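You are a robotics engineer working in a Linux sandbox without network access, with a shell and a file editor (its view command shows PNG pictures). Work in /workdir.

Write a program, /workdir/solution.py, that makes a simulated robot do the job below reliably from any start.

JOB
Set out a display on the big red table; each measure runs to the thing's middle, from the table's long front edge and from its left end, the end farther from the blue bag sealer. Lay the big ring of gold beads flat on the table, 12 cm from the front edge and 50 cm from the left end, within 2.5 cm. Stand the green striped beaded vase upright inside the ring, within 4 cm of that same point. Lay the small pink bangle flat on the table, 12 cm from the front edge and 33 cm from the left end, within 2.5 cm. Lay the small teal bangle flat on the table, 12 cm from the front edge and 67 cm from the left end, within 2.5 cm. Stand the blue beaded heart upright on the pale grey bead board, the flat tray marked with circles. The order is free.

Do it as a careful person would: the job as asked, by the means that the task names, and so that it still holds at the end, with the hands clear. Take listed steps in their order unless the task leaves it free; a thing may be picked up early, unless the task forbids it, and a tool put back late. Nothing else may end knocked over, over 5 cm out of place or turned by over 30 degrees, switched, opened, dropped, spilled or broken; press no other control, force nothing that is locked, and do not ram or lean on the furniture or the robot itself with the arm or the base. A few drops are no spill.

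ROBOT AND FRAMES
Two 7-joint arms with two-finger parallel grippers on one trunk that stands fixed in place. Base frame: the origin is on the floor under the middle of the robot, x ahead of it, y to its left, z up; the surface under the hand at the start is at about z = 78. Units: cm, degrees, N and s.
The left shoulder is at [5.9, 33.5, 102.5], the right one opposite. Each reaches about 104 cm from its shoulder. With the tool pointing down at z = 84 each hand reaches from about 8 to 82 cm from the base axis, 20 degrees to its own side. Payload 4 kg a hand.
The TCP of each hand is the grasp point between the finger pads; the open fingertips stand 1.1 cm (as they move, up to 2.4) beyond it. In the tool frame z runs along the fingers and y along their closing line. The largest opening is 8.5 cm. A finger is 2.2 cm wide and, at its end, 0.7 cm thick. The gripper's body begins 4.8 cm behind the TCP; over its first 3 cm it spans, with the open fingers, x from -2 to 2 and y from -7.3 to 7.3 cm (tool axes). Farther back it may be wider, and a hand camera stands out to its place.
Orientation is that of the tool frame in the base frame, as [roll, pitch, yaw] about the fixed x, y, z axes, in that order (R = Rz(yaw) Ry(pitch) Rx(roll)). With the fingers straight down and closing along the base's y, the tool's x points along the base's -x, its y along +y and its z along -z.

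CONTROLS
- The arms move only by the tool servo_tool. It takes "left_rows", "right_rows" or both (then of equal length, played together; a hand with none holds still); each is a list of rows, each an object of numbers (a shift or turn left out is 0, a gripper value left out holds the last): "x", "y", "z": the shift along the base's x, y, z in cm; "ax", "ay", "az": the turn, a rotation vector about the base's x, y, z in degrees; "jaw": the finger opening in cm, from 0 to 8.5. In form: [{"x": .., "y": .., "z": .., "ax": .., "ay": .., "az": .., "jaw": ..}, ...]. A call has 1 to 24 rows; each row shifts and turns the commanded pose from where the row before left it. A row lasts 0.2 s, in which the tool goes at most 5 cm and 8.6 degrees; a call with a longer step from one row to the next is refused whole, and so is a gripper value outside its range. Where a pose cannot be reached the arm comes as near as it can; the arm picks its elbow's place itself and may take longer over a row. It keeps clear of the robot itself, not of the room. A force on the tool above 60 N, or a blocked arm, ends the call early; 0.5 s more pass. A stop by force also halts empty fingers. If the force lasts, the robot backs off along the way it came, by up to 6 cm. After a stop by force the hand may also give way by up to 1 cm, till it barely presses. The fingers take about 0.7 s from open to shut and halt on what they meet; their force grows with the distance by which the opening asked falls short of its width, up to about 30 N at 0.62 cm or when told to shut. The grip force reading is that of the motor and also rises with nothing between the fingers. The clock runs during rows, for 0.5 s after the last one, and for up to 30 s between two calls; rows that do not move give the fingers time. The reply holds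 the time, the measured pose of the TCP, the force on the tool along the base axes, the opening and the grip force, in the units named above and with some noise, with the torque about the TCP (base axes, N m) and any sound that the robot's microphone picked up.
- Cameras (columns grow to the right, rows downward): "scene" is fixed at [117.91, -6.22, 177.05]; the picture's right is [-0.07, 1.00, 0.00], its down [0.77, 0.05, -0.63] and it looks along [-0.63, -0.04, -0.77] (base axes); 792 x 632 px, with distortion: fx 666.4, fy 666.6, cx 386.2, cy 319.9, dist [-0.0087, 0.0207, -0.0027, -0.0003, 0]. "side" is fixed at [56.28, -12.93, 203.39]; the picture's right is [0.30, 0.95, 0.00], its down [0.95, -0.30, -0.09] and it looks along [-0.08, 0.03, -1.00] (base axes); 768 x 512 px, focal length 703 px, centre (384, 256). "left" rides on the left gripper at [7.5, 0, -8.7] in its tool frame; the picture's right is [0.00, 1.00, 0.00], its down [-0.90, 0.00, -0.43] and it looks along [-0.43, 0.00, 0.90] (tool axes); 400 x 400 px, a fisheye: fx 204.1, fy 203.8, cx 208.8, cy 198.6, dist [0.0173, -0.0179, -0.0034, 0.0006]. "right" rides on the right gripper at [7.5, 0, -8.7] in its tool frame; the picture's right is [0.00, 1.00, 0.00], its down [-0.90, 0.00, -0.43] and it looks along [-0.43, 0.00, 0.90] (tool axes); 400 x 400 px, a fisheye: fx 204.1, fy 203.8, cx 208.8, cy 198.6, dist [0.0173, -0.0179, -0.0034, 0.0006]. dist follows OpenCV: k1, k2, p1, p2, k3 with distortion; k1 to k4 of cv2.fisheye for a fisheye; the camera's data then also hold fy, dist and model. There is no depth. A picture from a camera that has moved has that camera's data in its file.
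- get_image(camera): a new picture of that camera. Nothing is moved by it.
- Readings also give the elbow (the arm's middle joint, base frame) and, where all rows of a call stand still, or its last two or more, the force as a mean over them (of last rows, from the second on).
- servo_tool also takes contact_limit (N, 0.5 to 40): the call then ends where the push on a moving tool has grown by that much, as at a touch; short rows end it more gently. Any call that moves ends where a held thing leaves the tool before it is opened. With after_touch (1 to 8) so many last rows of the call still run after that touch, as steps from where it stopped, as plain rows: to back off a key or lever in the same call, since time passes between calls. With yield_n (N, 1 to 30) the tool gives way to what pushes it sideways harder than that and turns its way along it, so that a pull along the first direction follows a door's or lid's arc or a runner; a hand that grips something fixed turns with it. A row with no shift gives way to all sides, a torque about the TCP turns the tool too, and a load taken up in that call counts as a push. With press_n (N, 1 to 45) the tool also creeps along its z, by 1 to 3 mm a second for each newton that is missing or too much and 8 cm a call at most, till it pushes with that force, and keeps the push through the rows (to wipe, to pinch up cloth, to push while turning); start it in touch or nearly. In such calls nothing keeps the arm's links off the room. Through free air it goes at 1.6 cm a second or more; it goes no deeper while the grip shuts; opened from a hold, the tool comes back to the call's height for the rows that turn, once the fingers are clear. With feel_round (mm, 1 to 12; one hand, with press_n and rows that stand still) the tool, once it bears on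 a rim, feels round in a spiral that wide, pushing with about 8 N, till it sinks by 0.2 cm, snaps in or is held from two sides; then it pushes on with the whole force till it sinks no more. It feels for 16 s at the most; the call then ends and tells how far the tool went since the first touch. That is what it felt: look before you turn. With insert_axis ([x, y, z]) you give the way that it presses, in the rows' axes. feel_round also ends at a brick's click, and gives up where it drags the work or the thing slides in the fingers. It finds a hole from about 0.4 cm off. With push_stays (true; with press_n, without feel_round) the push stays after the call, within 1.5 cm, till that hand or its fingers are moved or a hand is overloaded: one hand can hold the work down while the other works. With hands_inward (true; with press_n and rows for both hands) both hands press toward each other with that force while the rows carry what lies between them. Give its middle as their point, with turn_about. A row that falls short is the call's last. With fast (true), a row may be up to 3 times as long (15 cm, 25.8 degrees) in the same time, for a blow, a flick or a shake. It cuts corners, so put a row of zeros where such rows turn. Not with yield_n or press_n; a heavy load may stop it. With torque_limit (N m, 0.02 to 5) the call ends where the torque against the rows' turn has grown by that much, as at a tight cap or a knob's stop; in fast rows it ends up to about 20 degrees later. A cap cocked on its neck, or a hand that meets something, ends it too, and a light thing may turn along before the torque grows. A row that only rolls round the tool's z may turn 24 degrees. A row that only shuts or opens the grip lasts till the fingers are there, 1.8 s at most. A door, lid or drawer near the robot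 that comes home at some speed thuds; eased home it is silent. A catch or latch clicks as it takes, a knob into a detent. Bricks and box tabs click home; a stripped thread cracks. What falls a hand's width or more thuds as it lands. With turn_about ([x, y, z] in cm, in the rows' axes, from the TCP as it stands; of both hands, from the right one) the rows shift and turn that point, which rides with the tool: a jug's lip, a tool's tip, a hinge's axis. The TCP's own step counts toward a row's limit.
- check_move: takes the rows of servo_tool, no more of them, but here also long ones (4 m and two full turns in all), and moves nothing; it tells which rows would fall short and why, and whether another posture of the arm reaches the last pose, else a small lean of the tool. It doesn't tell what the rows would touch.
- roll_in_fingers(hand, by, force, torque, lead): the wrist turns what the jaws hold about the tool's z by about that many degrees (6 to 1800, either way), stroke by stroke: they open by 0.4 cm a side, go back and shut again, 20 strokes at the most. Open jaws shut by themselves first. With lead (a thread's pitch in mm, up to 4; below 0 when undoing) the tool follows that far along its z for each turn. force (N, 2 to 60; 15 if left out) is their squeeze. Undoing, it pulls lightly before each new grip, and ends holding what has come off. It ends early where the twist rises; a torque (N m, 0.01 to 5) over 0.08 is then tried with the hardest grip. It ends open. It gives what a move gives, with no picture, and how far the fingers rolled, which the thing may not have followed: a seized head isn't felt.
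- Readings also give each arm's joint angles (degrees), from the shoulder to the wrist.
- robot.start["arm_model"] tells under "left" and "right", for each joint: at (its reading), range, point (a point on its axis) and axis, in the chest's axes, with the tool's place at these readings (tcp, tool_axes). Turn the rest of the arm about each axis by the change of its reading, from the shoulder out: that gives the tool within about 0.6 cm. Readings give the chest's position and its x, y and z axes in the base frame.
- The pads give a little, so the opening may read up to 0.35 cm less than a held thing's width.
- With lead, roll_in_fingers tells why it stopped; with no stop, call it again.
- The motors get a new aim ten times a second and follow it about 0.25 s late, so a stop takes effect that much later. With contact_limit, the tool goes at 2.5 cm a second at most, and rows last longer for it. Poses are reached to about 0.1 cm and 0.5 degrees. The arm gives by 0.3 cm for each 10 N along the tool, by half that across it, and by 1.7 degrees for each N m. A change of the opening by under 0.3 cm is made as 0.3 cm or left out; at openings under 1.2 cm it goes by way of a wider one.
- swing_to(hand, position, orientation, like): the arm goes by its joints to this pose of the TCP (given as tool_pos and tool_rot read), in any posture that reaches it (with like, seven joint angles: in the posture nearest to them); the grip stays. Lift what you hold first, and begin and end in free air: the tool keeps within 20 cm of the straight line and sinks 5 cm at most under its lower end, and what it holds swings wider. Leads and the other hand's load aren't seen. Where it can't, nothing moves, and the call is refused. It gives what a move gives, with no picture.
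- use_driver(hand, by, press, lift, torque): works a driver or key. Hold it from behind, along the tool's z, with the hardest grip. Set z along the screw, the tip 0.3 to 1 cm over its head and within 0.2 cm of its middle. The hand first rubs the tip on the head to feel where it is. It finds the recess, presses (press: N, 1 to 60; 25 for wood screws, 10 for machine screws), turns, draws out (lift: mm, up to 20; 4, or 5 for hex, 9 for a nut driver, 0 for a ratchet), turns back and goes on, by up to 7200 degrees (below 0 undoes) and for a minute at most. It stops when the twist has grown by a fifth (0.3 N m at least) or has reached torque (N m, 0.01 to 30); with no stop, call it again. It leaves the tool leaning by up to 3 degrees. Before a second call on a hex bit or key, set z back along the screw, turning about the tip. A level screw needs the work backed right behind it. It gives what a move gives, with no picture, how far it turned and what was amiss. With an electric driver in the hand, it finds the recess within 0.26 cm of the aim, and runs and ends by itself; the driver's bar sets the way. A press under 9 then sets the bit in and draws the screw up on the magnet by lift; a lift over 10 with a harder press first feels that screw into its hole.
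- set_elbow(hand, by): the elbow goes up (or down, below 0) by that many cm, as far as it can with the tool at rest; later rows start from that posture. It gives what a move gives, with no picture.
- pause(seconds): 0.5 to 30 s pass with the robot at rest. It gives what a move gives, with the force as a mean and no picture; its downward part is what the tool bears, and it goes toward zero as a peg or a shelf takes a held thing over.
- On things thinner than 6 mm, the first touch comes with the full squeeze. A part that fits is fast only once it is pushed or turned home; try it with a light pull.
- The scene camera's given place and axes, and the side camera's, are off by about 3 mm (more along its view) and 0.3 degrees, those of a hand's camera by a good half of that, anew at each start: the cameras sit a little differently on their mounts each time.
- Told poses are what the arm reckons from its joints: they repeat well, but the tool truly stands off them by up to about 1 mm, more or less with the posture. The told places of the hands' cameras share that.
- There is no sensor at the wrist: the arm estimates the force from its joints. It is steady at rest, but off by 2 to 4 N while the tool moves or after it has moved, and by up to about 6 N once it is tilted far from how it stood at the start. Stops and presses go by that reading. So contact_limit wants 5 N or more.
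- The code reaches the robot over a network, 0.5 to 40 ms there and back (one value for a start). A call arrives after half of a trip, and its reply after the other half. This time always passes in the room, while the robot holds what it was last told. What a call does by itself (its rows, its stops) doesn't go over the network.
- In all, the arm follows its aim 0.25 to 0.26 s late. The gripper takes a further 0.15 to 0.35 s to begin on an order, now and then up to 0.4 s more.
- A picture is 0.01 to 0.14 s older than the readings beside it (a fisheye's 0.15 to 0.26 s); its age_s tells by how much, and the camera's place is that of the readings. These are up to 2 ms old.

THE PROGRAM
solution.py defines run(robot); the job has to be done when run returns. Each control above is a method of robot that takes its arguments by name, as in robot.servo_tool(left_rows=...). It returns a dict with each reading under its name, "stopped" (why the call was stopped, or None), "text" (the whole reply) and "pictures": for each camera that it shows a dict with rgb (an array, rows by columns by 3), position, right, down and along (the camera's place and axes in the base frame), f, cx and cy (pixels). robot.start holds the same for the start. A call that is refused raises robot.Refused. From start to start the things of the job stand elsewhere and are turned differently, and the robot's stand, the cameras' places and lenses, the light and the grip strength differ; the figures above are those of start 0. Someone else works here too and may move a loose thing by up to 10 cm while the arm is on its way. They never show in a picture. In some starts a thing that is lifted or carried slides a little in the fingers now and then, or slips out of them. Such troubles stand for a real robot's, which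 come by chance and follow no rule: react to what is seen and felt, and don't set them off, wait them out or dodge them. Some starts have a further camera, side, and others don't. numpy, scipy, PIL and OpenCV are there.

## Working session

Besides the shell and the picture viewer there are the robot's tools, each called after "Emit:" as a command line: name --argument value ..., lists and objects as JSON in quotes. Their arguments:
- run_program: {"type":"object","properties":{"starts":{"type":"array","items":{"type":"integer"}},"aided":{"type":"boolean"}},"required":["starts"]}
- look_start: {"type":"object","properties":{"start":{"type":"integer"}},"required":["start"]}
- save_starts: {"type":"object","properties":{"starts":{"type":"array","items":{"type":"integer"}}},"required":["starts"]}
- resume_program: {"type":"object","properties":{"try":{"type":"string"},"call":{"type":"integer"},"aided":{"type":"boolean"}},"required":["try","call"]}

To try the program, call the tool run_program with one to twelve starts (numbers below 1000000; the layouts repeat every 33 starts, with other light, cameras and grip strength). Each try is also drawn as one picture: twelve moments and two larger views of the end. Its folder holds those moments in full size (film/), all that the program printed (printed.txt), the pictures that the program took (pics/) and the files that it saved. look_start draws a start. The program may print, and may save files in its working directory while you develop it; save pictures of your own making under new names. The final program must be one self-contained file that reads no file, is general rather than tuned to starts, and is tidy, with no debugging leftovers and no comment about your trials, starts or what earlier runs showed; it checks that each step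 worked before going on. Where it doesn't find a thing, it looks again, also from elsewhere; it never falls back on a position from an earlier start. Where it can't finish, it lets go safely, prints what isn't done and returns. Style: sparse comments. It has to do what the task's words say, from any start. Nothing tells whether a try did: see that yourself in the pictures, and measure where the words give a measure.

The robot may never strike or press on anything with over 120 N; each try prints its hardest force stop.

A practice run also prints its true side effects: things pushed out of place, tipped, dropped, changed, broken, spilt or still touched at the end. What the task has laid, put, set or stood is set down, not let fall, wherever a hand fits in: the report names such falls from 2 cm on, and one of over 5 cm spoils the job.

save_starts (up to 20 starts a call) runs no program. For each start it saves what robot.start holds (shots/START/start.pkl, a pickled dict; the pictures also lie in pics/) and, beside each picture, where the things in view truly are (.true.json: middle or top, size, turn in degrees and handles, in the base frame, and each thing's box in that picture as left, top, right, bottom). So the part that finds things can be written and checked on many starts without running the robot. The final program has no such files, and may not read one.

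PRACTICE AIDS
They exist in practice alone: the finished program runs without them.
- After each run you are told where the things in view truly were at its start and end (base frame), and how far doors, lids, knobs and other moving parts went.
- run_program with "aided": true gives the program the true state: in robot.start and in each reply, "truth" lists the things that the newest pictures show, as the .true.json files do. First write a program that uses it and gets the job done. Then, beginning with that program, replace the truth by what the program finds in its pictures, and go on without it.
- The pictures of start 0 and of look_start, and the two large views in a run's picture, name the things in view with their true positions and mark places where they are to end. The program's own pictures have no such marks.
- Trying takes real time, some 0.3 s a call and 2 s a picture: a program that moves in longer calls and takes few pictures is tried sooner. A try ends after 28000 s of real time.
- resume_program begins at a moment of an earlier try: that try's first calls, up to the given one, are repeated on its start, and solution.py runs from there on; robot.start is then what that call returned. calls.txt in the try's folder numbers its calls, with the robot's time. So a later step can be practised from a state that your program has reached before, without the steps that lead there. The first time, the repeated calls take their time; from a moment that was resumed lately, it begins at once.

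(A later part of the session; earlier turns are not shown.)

Emit:
run_program --starts '[341,342,343,344,345,346,347,348,349,350,351,372]'

```text
start 341: the program ran to its end; ended at 357 s after 240 calls; force stops 0; side effects: none; picture: runs/044_start341/film.png
truly, at the start (base frame, cm): bead ring middle [42.3, -25.0, 79.0], turned -33.0 degrees; threading table front edge top [47.5, -14.0, 78.0], turned -90.0 degrees; striped beaded vase middle [50.3, -53.1, 93.4], turned 174.0 degrees; bead bangle middle [70.4, -5.0, 79.1], turned -90.0 degrees; bead bangle middle [70.9, -15.0, 79.1], turned -90.0 degrees; beaded heart middle [57.6, 37.1, 83.4], turned -89.0 degrees; bead board top [70.4, -10.0, 78.5], turned -90.0 degrees; beaded duck middle [63.3, 16.5, 81.7], turned -110.0 degrees; thread spool middle [67.4, 9.0, 80.2], turned -90.0 degrees; bead cup middle [67.4, 25.0, 81.8], turned -90.0 degrees; jar lid middle [67.4, -33.5, 87.4], turned -90.0 degrees; bead cup middle [69.4, 34.0, 81.8], turned -90.0 degrees; screw-top jar middle [67.4, -33.5, 82.9], turned -90.0 degrees; beading needle middle [77.4, 13.5, 78.9], turned -90.0 degrees
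truly, at the end (base frame, cm): bead ring middle [47.2, 0.9, 79.0], turned -4.0 degrees; threading table front edge top [47.5, -14.0, 78.0], turned -90.0 degrees; striped beaded vase middle [47.0, 1.1, 93.4], turned -122.0 degrees; bead bangle middle [47.2, 18.0, 78.6], turned -58.0 degrees; bead bangle middle [47.0, -16.0, 78.6], turned -95.0 degrees; beaded heart middle [70.2, -9.2, 83.9], turned 147.0 degrees; bead board top [70.4, -10.0, 78.5], turned -90.0 degrees; jar lid middle [67.4, -33.5, 87.4], turned -90.0 degrees; screw-top jar middle [67.4, -33.5, 82.9], turned -90.0 degrees; bag sealer time dial middle [67.1, -43.5, 83.2], turned to 0.0 degrees (shut 0.0, open 180.0); bead cup middle [67.4, 25.0, 81.8], turned -90.0 degrees; beaded duck middle [63.3, 16.5, 81.7], turned -110.0 degrees; bead cup middle [69.4, 34.0, 81.8], turned -90.0 degrees
truly, parts that move: bag sealer time dial turns from 0 (shut) to 180 (open) degrees: 0 at the start, 0 to 0 on the way, 0 at the end; bag sealer power switch turns from -28 (shut) to 28 (open) degrees: -28 at the start, -28 to -28 on the way, -28 at the end; bag sealer arm turns from -13 (shut) to 0 (open) degrees: -13 at the start, -13 to -13 on the way, -13 at the end; counting scale tare button slides from 0 (shut) to 2 (open) mm: -0 at the start, -0 to -0 on the way, -0 at the end; bead spinner power switch turns from -28 (shut) to 28 (open) degrees: -28 at the start, -28 to -28 on the way, -28 at the end
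The display is set out.

start 342: the program ran to its end; ended at 336 s after 211 calls; force stops 0; side effects: none; picture: runs/044_start342/film.png
truly, at the start (base frame, cm): bead ring middle [58.3, -8.1, 79.0], turned -13.0 degrees; threading table front edge top [47.5, -9.0, 78.0], turned -90.0 degrees; striped beaded vase middle [46.5, -48.0, 93.4], turned -67.0 degrees; bead bangle middle [79.4, 0.0, 79.1], turned -90.0 degrees; bead bangle middle [79.9, -10.0, 79.1], turned -90.0 degrees; beaded heart middle [47.2, 40.4, 83.4], turned 148.0 degrees; bead board top [79.4, -5.0, 78.5], turned -90.0 degrees; jar lid middle [76.4, -28.5, 87.4], turned -90.0 degrees; bag sealer time dial middle [67.1, -38.5, 83.2], turned to 0.0 degrees (shut 0.0, open 180.0)
truly, at the end (base frame, cm): bead ring middle [47.1, 5.9, 79.0], turned 4.0 degrees; threading table front edge top [47.5, -9.0, 78.0], turned -90.0 degrees; striped beaded vase middle [47.5, 6.1, 93.4], turned -12.0 degrees; bead bangle middle [47.3, 22.9, 78.6], turned -72.0 degrees; bead bangle middle [47.1, -11.2, 78.6], turned -75.0 degrees; beaded heart middle [79.5, -4.5, 83.9], turned 155.0 degrees; bead board top [79.5, -5.0, 78.5], turned -90.0 degrees; bag sealer time dial middle [67.1, -38.5, 83.2], turned to 0.0 degrees (shut 0.0, open 180.0); jar lid middle [76.4, -28.5, 87.4], turned -90.0 degrees
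truly, parts that move: bag sealer time dial turns from 0 (shut) to 180 (open) degrees: 0 at the start, 0 to 0 on the way, 0 at the end; bead spinner power switch turns from -28 (shut) to 28 (open) degrees: -28 at the start, -28 to -28 on the way, -28 at the end; bead gauge power switch turns from -28 (shut) to 28 (open) degrees: -28 at the start, -28 to -28 on the way, -28 at the end; counting scale tare button slides from 0 (shut) to 2 (open) mm: -0 at the start, -0 to -0 on the way, -0 at the end; bag sealer power switch turns from -28 (shut) to 28 (open) degrees: -28 at the start, -28 to -28 on the way, -28 at the end; bag sealer arm turns from -13 (shut) to 0 (open) degrees: -13 at the start, -13 to -13 on the way, -13 at the end
The display is set out.

start 343: the program ran to its end; ended at 309 s after 201 calls; force stops 0; side effects: none; picture: runs/044_start343/film.png
truly, at the start (base frame, cm): bead ring middle [54.0, -22.5, 79.0], turned -24.0 degrees; threading table front edge top [52.5, -14.0, 78.0], turned -90.0 degrees; striped beaded vase middle [49.9, -49.4, 93.4], turned 114.0 degrees; bead bangle middle [80.0, -2.2, 79.1], turned -90.0 degrees; bead bangle middle [80.5, -12.2, 79.1], turned -90.0 degrees; beaded heart middle [58.9, 38.5, 83.4], turned -141.0 degrees; bead board top [80.0, -7.2, 78.5], turned -90.0 degrees; beaded duck middle [72.9, 19.3, 81.7], turned -110.0 degrees; jar lid middle [77.0, -30.7, 87.4], turned -90.0 degrees
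truly, at the end (base frame, cm): bead ring middle [52.1, 0.7, 79.0], turned -3.0 degrees; threading table front edge top [52.5, -14.0, 78.0], turned -90.0 degrees; striped beaded vase middle [52.1, 1.3, 93.4], turned 170.0 degrees; bead bangle middle [52.1, 17.7, 78.6], turned -68.0 degrees; bead bangle middle [52.0, -16.3, 78.6], turned -79.0 degrees; beaded heart middle [79.9, -7.0, 83.9], turned 151.0 degrees; bead board top [80.0, -7.2, 78.5], turned -90.0 degrees; jar lid middle [77.0, -30.7, 87.4], turned -90.0 degrees
truly, parts that move: bag sealer time dial turns from 0 (shut) to 180 (open) degrees: 0 at the start, 0 to 0 on the way, 0 at the end; bag sealer power switch turns from -28 (shut) to 28 (open) degrees: -28 at the start, -28 to -28 on the way, -28 at the end; bag sealer arm turns from -13 (shut) to 0 (open) degrees: -13 at the start, -13 to -13 on the way, -13 at the end; bead gauge power switch turns from -28 (shut) to 28 (open) degrees: -28 at the start, -28 to -28 on the way, -28 at the end; counting scale tare button slides from 0 (shut) to 2 (open) mm: -0 at the start, -0 to -0 on the way, -0 at the end; bead spinner power switch turns from -28 (shut) to 28 (open) degrees: -28 at the start, -28 to -28 on the way, -28 at the end
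The display is set out.

start 344: the program ran to its end; ended at 301 s after 200 calls; force stops 0; side effects: none; picture: runs/044_start344/film.png
truly, at the start (base frame, cm): bead ring middle [58.0, -15.9, 79.0], turned -15.0 degrees; threading table front edge top [52.5, -4.0, 78.0], turned -90.0 degrees; striped beaded vase middle [52.4, -57.7, 93.4], turned 151.0 degrees; bead bangle middle [75.2, 5.0, 79.1], turned -90.0 degrees; bead bangle middle [75.7, -5.0, 79.1], turned -90.0 degrees; beaded heart middle [47.0, 43.8, 83.4], turned 179.0 degrees; bead board top [75.2, 0.0, 78.5], turned -90.0 degrees; beaded duck middle [68.1, 26.6, 81.7], turned -110.0 degrees; thread spool middle [72.2, 19.0, 80.2], turned -90.0 degrees; bead cup middle [72.2, 35.0, 81.8], turned -90.0 degrees; jar lid middle [72.2, -23.5, 87.4], turned -90.0 degrees; screw-top jar middle [72.2, -23.5, 82.9], turned -90.0 degrees; bead cup middle [74.2, 44.0, 81.8], turned -90.0 degrees; bag sealer time dial middle [72.1, -33.5, 83.2], turned to 0.0 degrees (shut 0.0, open 180.0); beaded pen pot middle [77.2, -17.0, 82.3], turned -90.0 degrees; beading needle middle [82.2, 23.5, 78.9], turned -90.0 degrees
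truly, at the end (base frame, cm): bead ring middle [52.1, 11.2, 79.0], turned 2.0 degrees; threading table front edge top [52.5, -4.0, 78.0], turned -90.0 degrees; striped beaded vase middle [52.3, 11.6, 93.4], turned -138.0 degrees; bead bangle middle [52.0, 28.2, 78.6], turned -55.0 degrees; bead bangle middle [51.8, -5.6, 78.6], turned -79.0 degrees; beaded heart middle [74.8, 0.0, 83.9], turned 154.0 degrees; bead board top [75.4, -0.2, 78.5], turned -90.0 degrees; jar lid middle [72.2, -23.5, 87.4], turned -90.0 degrees; bag sealer time dial middle [72.1, -33.5, 83.2], turned to 0.0 degrees (shut 0.0, open 180.0); beaded duck middle [68.1, 26.6, 81.7], turned -110.0 degrees
truly, parts that move: bag sealer time dial turns from 0 (shut) to 180 (open) degrees: 0 at the start, 0 to 0 on the way, 0 at the end; bag sealer power switch turns from -28 (shut) to 28 (open) degrees: -28 at the start, -28 to -28 on the way, -28 at the end; bag sealer arm turns from -13 (shut) to 0 (open) degrees: -13 at the start, -13 to -13 on the way, -13 at the end; counting scale tare button slides from 0 (shut) to 2 (open) mm: -0 at the start, -0 to -0 on the way, -0 at the end
The display is set out.

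start 345: the program ran to its end; ended at 303 s after 202 calls; force stops 0; side effects: none; picture: runs/044_start345/film.png
truly, at the start (base frame, cm): bead ring middle [54.0, -7.7, 79.0], turned 175.0 degrees; threading table front edge top [47.5, -9.0, 78.0], turned -90.0 degrees; striped beaded vase middle [42.8, -58.8, 93.4], turned 21.0 degrees; bead bangle middle [72.3, 0.0, 79.1], turned -90.0 degrees; bead bangle middle [72.8, -10.0, 79.1], turned -90.0 degrees; beaded heart middle [58.7, 46.3, 83.4], turned 136.0 degrees; bead board top [72.3, -5.0, 78.5], turned -90.0 degrees; jar lid middle [69.3, -28.5, 87.4], turned -90.0 degrees; screw-top jar middle [69.3, -28.5, 82.9], turned -90.0 degrees; bag sealer time dial middle [67.1, -38.5, 83.2], turned to 0.0 degrees (shut 0.0, open 180.0); beaded duck middle [65.2, 21.5, 81.7], turned -110.0 degrees; beaded pen pot middle [74.3, -22.0, 82.3], turned -90.0 degrees; thread spool middle [69.3, 14.0, 80.2], turned -90.0 degrees; bead cup middle [69.3, 30.0, 81.8], turned -90.0 degrees
truly, at the end (base frame, cm): bead ring middle [47.0, 6.2, 79.0], turned -178.0 degrees; threading table front edge top [47.5, -9.0, 78.0], turned -90.0 degrees; striped beaded vase middle [46.9, 6.3, 93.4], turned 99.0 degrees; bead bangle middle [46.9, 23.0, 78.6], turned -72.0 degrees; bead bangle middle [46.8, -10.8, 78.6], turned -74.0 degrees; beaded heart middle [72.1, -4.8, 83.9], turned 150.0 degrees; bead board top [72.3, -5.0, 78.5], turned -90.0 degrees; jar lid middle [69.3, -28.5, 87.4], turned -90.0 degrees; bag sealer time dial middle [67.1, -38.5, 83.2], turned to 0.0 degrees (shut 0.0, open 180.0); beaded duck middle [65.2, 21.5, 81.7], turned -110.0 degrees; screw-top jar middle [69.3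, -28.5, 82.9], turned -90.0 degrees; bead cup middle [69.3, 30.0, 81.8], turned -90.0 degrees
truly, parts that move: bag sealer time dial turns from 0 (shut) to 180 (open) degrees: 0 at the start, 0 to 0 on the way, 0 at the end; counting scale tare button slides from 0 (shut) to 2 (open) mm: -0 at the start, -0 to -0 on the way, -0 at the end; bead spinner power switch turns from -28 (shut) to 28 (open) degrees: -28 at the start, -28 to -28 on the way, -28 at the end; bead gauge power switch turns from -28 (shut) to 28 (open) degrees: -28 at the start, -28 to -28 on the way, -28 at the end; bag sealer power switch turns from -28 (shut) to 28 (open) degrees: -28 at the start, -28 to -28 on the way, -28 at the end; bag sealer arm turns from -13 (shut) to 0 (open) degrees: -13 at the start, -13 to -13 on the way, -13 at the end
The display is set out.

start 346: the program ran to its end; ended at 325 s after 208 calls; force stops 0; side effects: none; picture: runs/044_start346/film.png
truly, at the start (base frame, cm): bead ring middle [52.8, -13.2, 79.0], turned 38.0 degrees; threading table front edge top [52.5, -9.0, 78.0], turned -90.0 degrees; striped beaded vase middle [51.4, -51.8, 93.4], turned 26.0 degrees; bead bangle middle [76.5, 0.0, 79.1], turned -90.0 degrees; bead bangle middle [77.0, -10.0, 79.1], turned -90.0 degrees; beaded heart middle [56.3, 43.8, 83.4], turned -176.0 degrees; bead board top [76.5, -5.0, 78.5], turned -90.0 degrees; jar lid middle [73.5, -28.5, 87.4], turned -90.0 degrees; screw-top jar middle [73.5, -28.5, 82.9], turned -90.0 degrees; beaded duck middle [69.4, 21.6, 81.7], turned -110.0 degrees
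truly, at the end (base frame, cm): bead ring middle [52.3, 5.9, 79.0], turned 56.0 degrees; threading table front edge top [52.5, -9.0, 78.0], turned -90.0 degrees; striped beaded vase middle [52.7, 5.7, 93.4], turned 82.0 degrees; bead bangle middle [52.4, 22.8, 78.6], turned -62.0 degrees; bead bangle middle [52.1, -11.2, 78.6], turned -86.0 degrees; beaded heart middle [75.8, -4.9, 83.9], turned 151.0 degrees; bead board top [76.5, -5.0, 78.5], turned -90.0 degrees; jar lid middle [73.5, -28.5, 87.4], turned -90.0 degrees
truly, parts that move: bag sealer power switch turns from -28 (shut) to 28 (open) degrees: -28 at the start, -28 to -28 on the way, -28 at the end; bag sealer time dial turns from 0 (shut) to 180 (open) degrees: 0 at the start, 0 to 0 on the way, 0 at the end; counting scale tare button slides from 0 (shut) to 2 (open) mm: -0 at the start, -0 to -0 on the way, -0 at the end; bead spinner power switch turns from -28 (shut) to 28 (open) degrees: -28 at the start, -28 to -28 on the way, -28 at the end; bag sealer arm turns from -13 (shut) to 0 (open) degrees: -13 at the start, -13 to -13 on the way, -13 at the end
The display is set out.

start 347: the program ran to its end; ended at 324 s after 208 calls; force stops 0; side effects: none; picture: runs/044_start347/film.png
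truly, at the start (base frame, cm): bead ring middle [48.6, -14.1, 79.0], turned 140.0 degrees; threading table front edge top [52.5, -14.0, 78.0], turned -90.0 degrees; striped beaded vase middle [52.4, -68.0, 93.4], turned 80.0 degrees; bead bangle middle [77.2, -5.0, 79.1], turned -90.0 degrees; bead bangle middle [77.7, -15.0, 79.1], turned -90.0 degrees; beaded heart middle [47.3, 32.9, 83.4], turned -126.0 degrees; bead board top [77.2, -10.0, 78.5], turned -90.0 degrees; beaded duck middle [70.1, 16.5, 81.7], turned -110.0 degrees; bead cup middle [74.2, 25.0, 81.8], turned -90.0 degrees; thread spool middle [74.2, 9.0, 80.2], turned -90.0 degrees
truly, at the end (base frame, cm): bead ring middle [52.4, 1.6, 79.0], turned 153.0 degrees; threading table front edge top [52.5, -14.0, 78.0], turned -90.0 degrees; striped beaded vase middle [52.5, 1.1, 93.4], turned 159.0 degrees; bead bangle middle [52.0, 18.0, 78.6], turned -84.0 degrees; bead bangle middle [51.9, -16.0, 78.6], turned -90.0 degrees; beaded heart middle [77.0, -9.7, 83.9], turned -162.0 degrees; bead board top [77.2, -10.0, 78.5], turned -90.0 degrees; jar lid middle [74.2, -33.5, 87.4], turned -90.0 degrees
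truly, parts that move: bag sealer power switch turns from -28 (shut) to 28 (open) degrees: -28 at the start, -28 to -28 on the way, -28 at the end; bag sealer time dial turns from 0 (shut) to 180 (open) degrees: 0 at the start, 0 to 0 on the way, 0 at the end; counting scale tare button slides from 0 (shut) to 2 (open) mm: -0 at the start, -0 to -0 on the way, -0 at the end; bead spinner power switch turns from -28 (shut) to 28 (open) degrees: -28 at the start, -28 to -28 on the way, -28 at the end; bead gauge power switch turns from -28 (shut) to 28 (open) degrees: -28 at the start, -28 to -28 on the way, -28 at the end; bag sealer arm turns from -13 (shut) to 0 (open) degrees: -13 at the start, -13 to -13 on the way, -13 at the end
The display is set out.

start 348: the program ran to its end; ended at 328 s after 211 calls; force stops 0; side effects: none; picture: runs/044_start348/film.png
truly, at the start (base frame, cm): bead ring middle [43.6, -22.4, 79.0], turned 68.0 degrees; threading table front edge top [47.5, -9.0, 78.0], turned -90.0 degrees; striped beaded vase middle [51.3, -49.9, 93.4], turned -129.0 degrees; bead bangle middle [77.4, 0.0, 79.1], turned -90.0 degrees; bead bangle middle [77.9, -10.0, 79.1], turned -90.0 degrees; beaded heart middle [59.1, 42.0, 83.4], turned -27.0 degrees; bead board top [77.4, -5.0, 78.5], turned -90.0 degrees; jar lid middle [74.4, -28.5, 87.4], turned -90.0 degrees; bag sealer time dial middle [67.1, -38.5, 83.2], turned to 0.0 degrees (shut 0.0, open 180.0); beaded duck middle [70.3, 21.6, 81.7], turned -110.0 degrees; screw-top jar middle [74.4, -28.5, 82.9], turned -90.0 degrees; thread spool middle [74.4, 14.0, 80.2], turned -90.0 degrees; beaded pen pot middle [79.4, -22.0, 82.3], turned -90.0 degrees
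truly, at the end (base frame, cm): bead ring middle [47.0, 6.6, 79.0], turned 95.0 degrees; threading table front edge top [47.5, -9.0, 78.0], turned -90.0 degrees; striped beaded vase middle [47.2, 7.4, 93.4], turned -64.0 degrees; bead bangle middle [47.1, 23.1, 78.6], turned -72.0 degrees; bead bangle middle [47.0, -10.7, 78.6], turned -82.0 degrees; beaded heart middle [76.9, -4.9, 83.9], turned -27.0 degrees; bead board top [77.4, -5.0, 78.5], turned -90.0 degrees; jar lid middle [74.4, -28.5, 87.4], turned -90.0 degrees; bag sealer time dial middle [67.1, -38.5, 83.2], turned to 0.0 degrees (shut 0.0, open 180.0)
truly, parts that move: bag sealer time dial turns from 0 (shut) to 180 (open) degrees: 0 at the start, 0 to 0 on the way, 0 at the end; bag sealer power switch turns from -28 (shut) to 28 (open) degrees: -28 at the start, -28 to -28 on the way, -28 at the end; bag sealer arm turns from -13 (shut) to 0 (open) degrees: -13 at the start, -13 to -13 on the way, -13 at the end; bead gauge power switch turns from -28 (shut) to 28 (open) degrees: -28 at the start, -28 to -28 on the way, -28 at the end; bead spinner power switch turns from -28 (shut) to 28 (open) degrees: -28 at the start, -28 to -28 on the way, -28 at the end; counting scale tare button slides from 0 (shut) to 2 (open) mm: -0 at the start, -0 to -0 on the way, -0 at the end
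The display is set out.

start 349: the program ran to its end; ended at 289 s after 194 calls; force stops 0; side effects: none; picture: runs/044_start349/film.png
truly, at the start (base frame, cm): bead ring middle [42.8, -20.2, 79.0], turned -98.0 degrees; threading table front edge top [47.5, -9.0, 78.0], turned -90.0 degrees; striped beaded vase middle [58.3, -40.4, 93.4], turned 94.0 degrees; bead bangle middle [75.0, 4.0, 79.1], turned -90.0 degrees; bead bangle middle [75.5, -6.0, 79.1], turned -90.0 degrees; beaded heart middle [54.2, 35.2, 83.4], turned -146.0 degrees; bead board top [75.0, -1.0, 78.5], turned -90.0 degrees; jar lid middle [72.0, -24.5, 87.4], turned -90.0 degrees; screw-top jar middle [72.0, -24.5, 82.9], turned -90.0 degrees; bag sealer time dial middle [67.1, -38.5, 83.2], turned to 0.0 degrees (shut 0.0, open 180.0); beaded duck middle [67.9, 25.5, 81.7], turned -110.0 degrees; beaded pen pot middle [77.0, -18.0, 82.3], turned -90.0 degrees; thread spool middle [72.0, 18.0, 80.2], turned -90.0 degrees; bead board middle [75.0, -1.0, 78.6], turned -90.0 degrees
truly, at the end (base frame, cm): bead ring middle [47.2, 5.9, 79.0], turned -76.0 degrees; threading table front edge top [47.5, -9.0, 78.0], turned -90.0 degrees; striped beaded vase middle [46.7, 6.3, 93.4], turned 146.0 degrees; bead bangle middle [47.2, 22.9, 78.6], turned -64.0 degrees; bead bangle middle [47.0, -11.0, 78.6], turned -89.0 degrees; beaded heart middle [74.8, -0.8, 83.9], turned 154.0 degrees; bead board top [74.9, -0.8, 78.5], turned -90.0 degrees; jar lid middle [72.0, -24.5, 87.4], turned -90.0 degrees; bag sealer time dial middle [67.1, -38.5, 83.2], turned to 0.0 degrees (shut 0.0, open 180.0); beaded duck middle [67.9, 25.5, 81.7], turned -110.0 degrees
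truly, parts that move: bag sealer time dial turns from 0 (shut) to 180 (open) degrees: 0 at the start, 0 to 0 on the way, 0 at the end; bag sealer power switch turns from -28 (shut) to 28 (open) degrees: -28 at the start, -28 to -28 on the way, -28 at the end; bag sealer arm turns from -13 (shut) to 0 (open) degrees: -13 at the start, -13 to -13 on the way, -13 at the end; bead gauge power switch turns from -28 (shut) to 28 (open) degrees: -28 at the start, -28 to -28 on the way, -28 at the end; counting scale tare button slides from 0 (shut) to 2 (open) mm: -0 at the start, -0 to -0 on the way, -0 at the end; bead spinner power switch turns from -28 (shut) to 28 (open) degrees: -28 at the start, -28 to -28 on the way, -28 at the end
The display is set out.

start 350: the program ran to its end; ended at 366 s after 242 calls; force stops 0; side effects: none; picture: runs/044_start350/film.png
truly, at the start (base frame, cm): bead ring middle [62.0, -14.8, 79.0], turned -165.0 degrees; threading table front edge top [52.5, -9.0, 78.0], turned -90.0 degrees; striped beaded vase middle [55.4, -56.5, 93.4], turned 43.0 degrees; bead bangle middle [80.0, 2.1, 79.1], turned -90.0 degrees; bead bangle middle [80.5, -7.9, 79.1], turned -90.0 degrees; beaded heart middle [58.0, 35.3, 83.4], turned -77.0 degrees; bead board top [80.0, -2.9, 78.5], turned -90.0 degrees; jar lid middle [77.0, -26.4, 87.4], turned -90.0 degrees; beaded duck middle [72.9, 23.6, 81.7], turned -110.0 degrees; thread spool middle [77.0, 16.1, 80.2], turned -90.0 degrees; screw-top jar middle [77.0, -26.4, 82.9], turned -90.0 degrees; bag sealer time dial middle [72.1, -38.5, 83.2], turned to 0.0 degrees (shut 0.0, open 180.0)
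truly, at the end (base frame, cm): bead ring middle [52.2, 5.9, 79.0], turned -143.0 degrees; threading table front edge top [52.5, -9.0, 78.0], turned -90.0 degrees; striped beaded vase middle [52.4, 6.2, 93.4], turned 113.0 degrees; bead bangle middle [52.2, 22.9, 78.6], turned -72.0 degrees; bead bangle middle [52.0, -11.0, 78.6], turned -85.0 degrees; beaded heart middle [79.7, -2.4, 83.9], turned -25.0 degrees; bead board top [80.1, -2.9, 78.5], turned -90.0 degrees; jar lid middle [77.0, -26.4, 87.4], turned -90.0 degrees
truly, parts that move: bag sealer time dial turns from 0 (shut) to 180 (open) degrees: 0 at the start, 0 to 0 on the way, 0 at the end; bag sealer power switch turns from -28 (shut) to 28 (open) degrees: -28 at the start, -28 to -28 on the way, -28 at the end; bag sealer arm turns from -13 (shut) to 0 (open) degrees: -13 at the start, -13 to -13 on the way, -13 at the end; bead gauge power switch turns from -28 (shut) to 28 (open) degrees: -28 at the start, -28 to -28 on the way, -28 at the end; bead spinner power switch turns from -28 (shut) to 28 (open) degrees: -28 at the start, -28 to -28 on the way, -28 at the end; counting scale tare button slides from 0 (shut) to 2 (open) mm: -0 at the start, -0 to -0 on the way, -0 at the end
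the heart slipped
The display is set out.

start 351: the program ran to its end; ended at 316 s after 207 calls; force stops 0; side effects: none; picture: runs/044_start351/film.png
truly, at the start (base frame, cm): bead ring middle [46.1, -10.9, 79.0], turned -87.0 degrees; threading table front edge top [47.5, -9.0, 78.0], turned -90.0 degrees; striped beaded vase middle [53.8, -57.2, 93.4], turned 22.0 degrees; bead bangle middle [69.9, 0.0, 79.1], turned -90.0 degrees; bead bangle middle [70.4, -10.0, 79.1], turned -90.0 degrees; beaded heart middle [45.2, 44.9, 83.4], turned -86.0 degrees; bead board top [69.9, -5.0, 78.5], turned -90.0 degrees; jar lid middle [66.9, -28.5, 87.4], turned -90.0 degrees; screw-top jar middle [66.9, -28.5, 82.9], turned -90.0 degrees; bag sealer time dial middle [67.1, -38.5, 83.2], turned to 0.0 degrees (shut 0.0, open 180.0); beaded pen pot middle [71.9, -22.0, 82.3], turned -90.0 degrees; bead board middle [69.9, -5.0, 78.6], turned -90.0 degrees
truly, at the end (base frame, cm): bead ring middle [47.0, 5.8, 79.0], turned -74.0 degrees; threading table front edge top [47.5, -9.0, 78.0], turned -90.0 degrees; striped beaded vase middle [47.1, 5.8, 93.4], turned 92.0 degrees; bead bangle middle [47.1, 22.8, 78.6], turned -73.0 degrees; bead bangle middle [47.3, -11.3, 78.6], turned -94.0 degrees; beaded heart middle [69.8, -5.0, 83.9], turned 149.0 degrees; bead board top [69.9, -5.0, 78.5], turned -90.0 degrees; jar lid middle [66.9, -28.5, 87.4], turned -90.0 degrees; bag sealer time dial middle [67.1, -38.5, 83.2], turned to 0.0 degrees (shut 0.0, open 180.0); screw-top jar middle [66.9, -28.5, 82.9], turned -90.0 degrees; beaded duck middle [62.8, 21.5, 81.7], turned -110.0 degrees; bead cup middle [66.9, 30.0, 81.8], turned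 -90.0 degrees
truly, parts that move: bag sealer time dial turns from 0 (shut) to 180 (open) degrees: 0 at the start, 0 to 0 on the way, 0 at the end; bag sealer power switch turns from -28 (shut) to 28 (open) degrees: -28 at the start, -28 to -28 on the way, -28 at the end; counting scale tare button slides from 0 (shut) to 2 (open) mm: -0 at the start, -0 to -0 on the way, -0 at the end; bag sealer arm turns from -13 (shut) to 0 (open) degrees: -13 at the start, -13 to -13 on the way, -13 at the end
The display is set out.

start 372: the program ran to its end; ended at 331 s after 223 calls; force stops 0; side effects: none; picture: runs/044_start372/film.png
truly, at the start (base frame, cm): bead ring middle [49.1, -9.8, 79.0], turned -162.0 degrees; threading table front edge top [47.5, -4.0, 78.0], turned -90.0 degrees; striped beaded vase middle [46.5, -54.5, 93.4], turned 72.0 degrees; bead bangle middle [78.5, 5.0, 79.1], turned -90.0 degrees; bead bangle middle [79.0, -5.0, 79.1], turned -90.0 degrees; beaded heart middle [40.2, 42.9, 83.4], turned 101.0 degrees; bead board top [78.5, 0.0, 78.5], turned -90.0 degrees
truly, at the end (base frame, cm): bead ring middle [47.2, 11.1, 79.0], turned -149.0 degrees; threading table front edge top [47.5, -4.0, 78.0], turned -90.0 degrees; striped beaded vase middle [47.8, 10.8, 93.4], turned 139.0 degrees; bead bangle middle [47.3, 28.0, 78.6], turned -27.0 degrees; bead bangle middle [47.1, -5.9, 78.6], turned -77.0 degrees; beaded heart middle [78.3, -0.2, 83.9], turned -23.0 degrees; bead board top [78.5, 0.0, 78.5], turned -90.0 degrees; bag sealer time dial middle [67.1, -33.5, 83.2], turned to 0.0 degrees (shut 0.0, open 180.0); jar lid middle [75.5, -23.5, 87.4], turned -90.0 degrees
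truly, parts that move: bag sealer time dial turns from 0 (shut) to 180 (open) degrees: 0 at the start, 0 to 0 on the way, 0 at the end; bag sealer power switch turns from -28 (shut) to 28 (open) degrees: -28 at the start, -28 to -28 on the way, -28 at the end; bead gauge power switch turns from -28 (shut) to 28 (open) degrees: -28 at the start, -28 to -28 on the way, -28 at the end; bead spinner power switch turns from -28 (shut) to 28 (open) degrees: -28 at the start, -28 to -28 on the way, -28 at the end; counting scale tare button slides from 0 (shut) to 2 (open) mm: -0 at the start, -0 to -0 on the way, -0 at the end; bag sealer arm turns from -13 (shut) to 0 (open) degrees: -13 at the start, -13 to -13 on the way, -13 at the end
the pink slipped
The display is set out.
```

```bash
cd /workdir; cp solution.py solution_v6.py; rm -rf src_v6; cp -r src src_v6; cmp solution.py runs/044_start372/solution.py && echo same
```

```text
same
```

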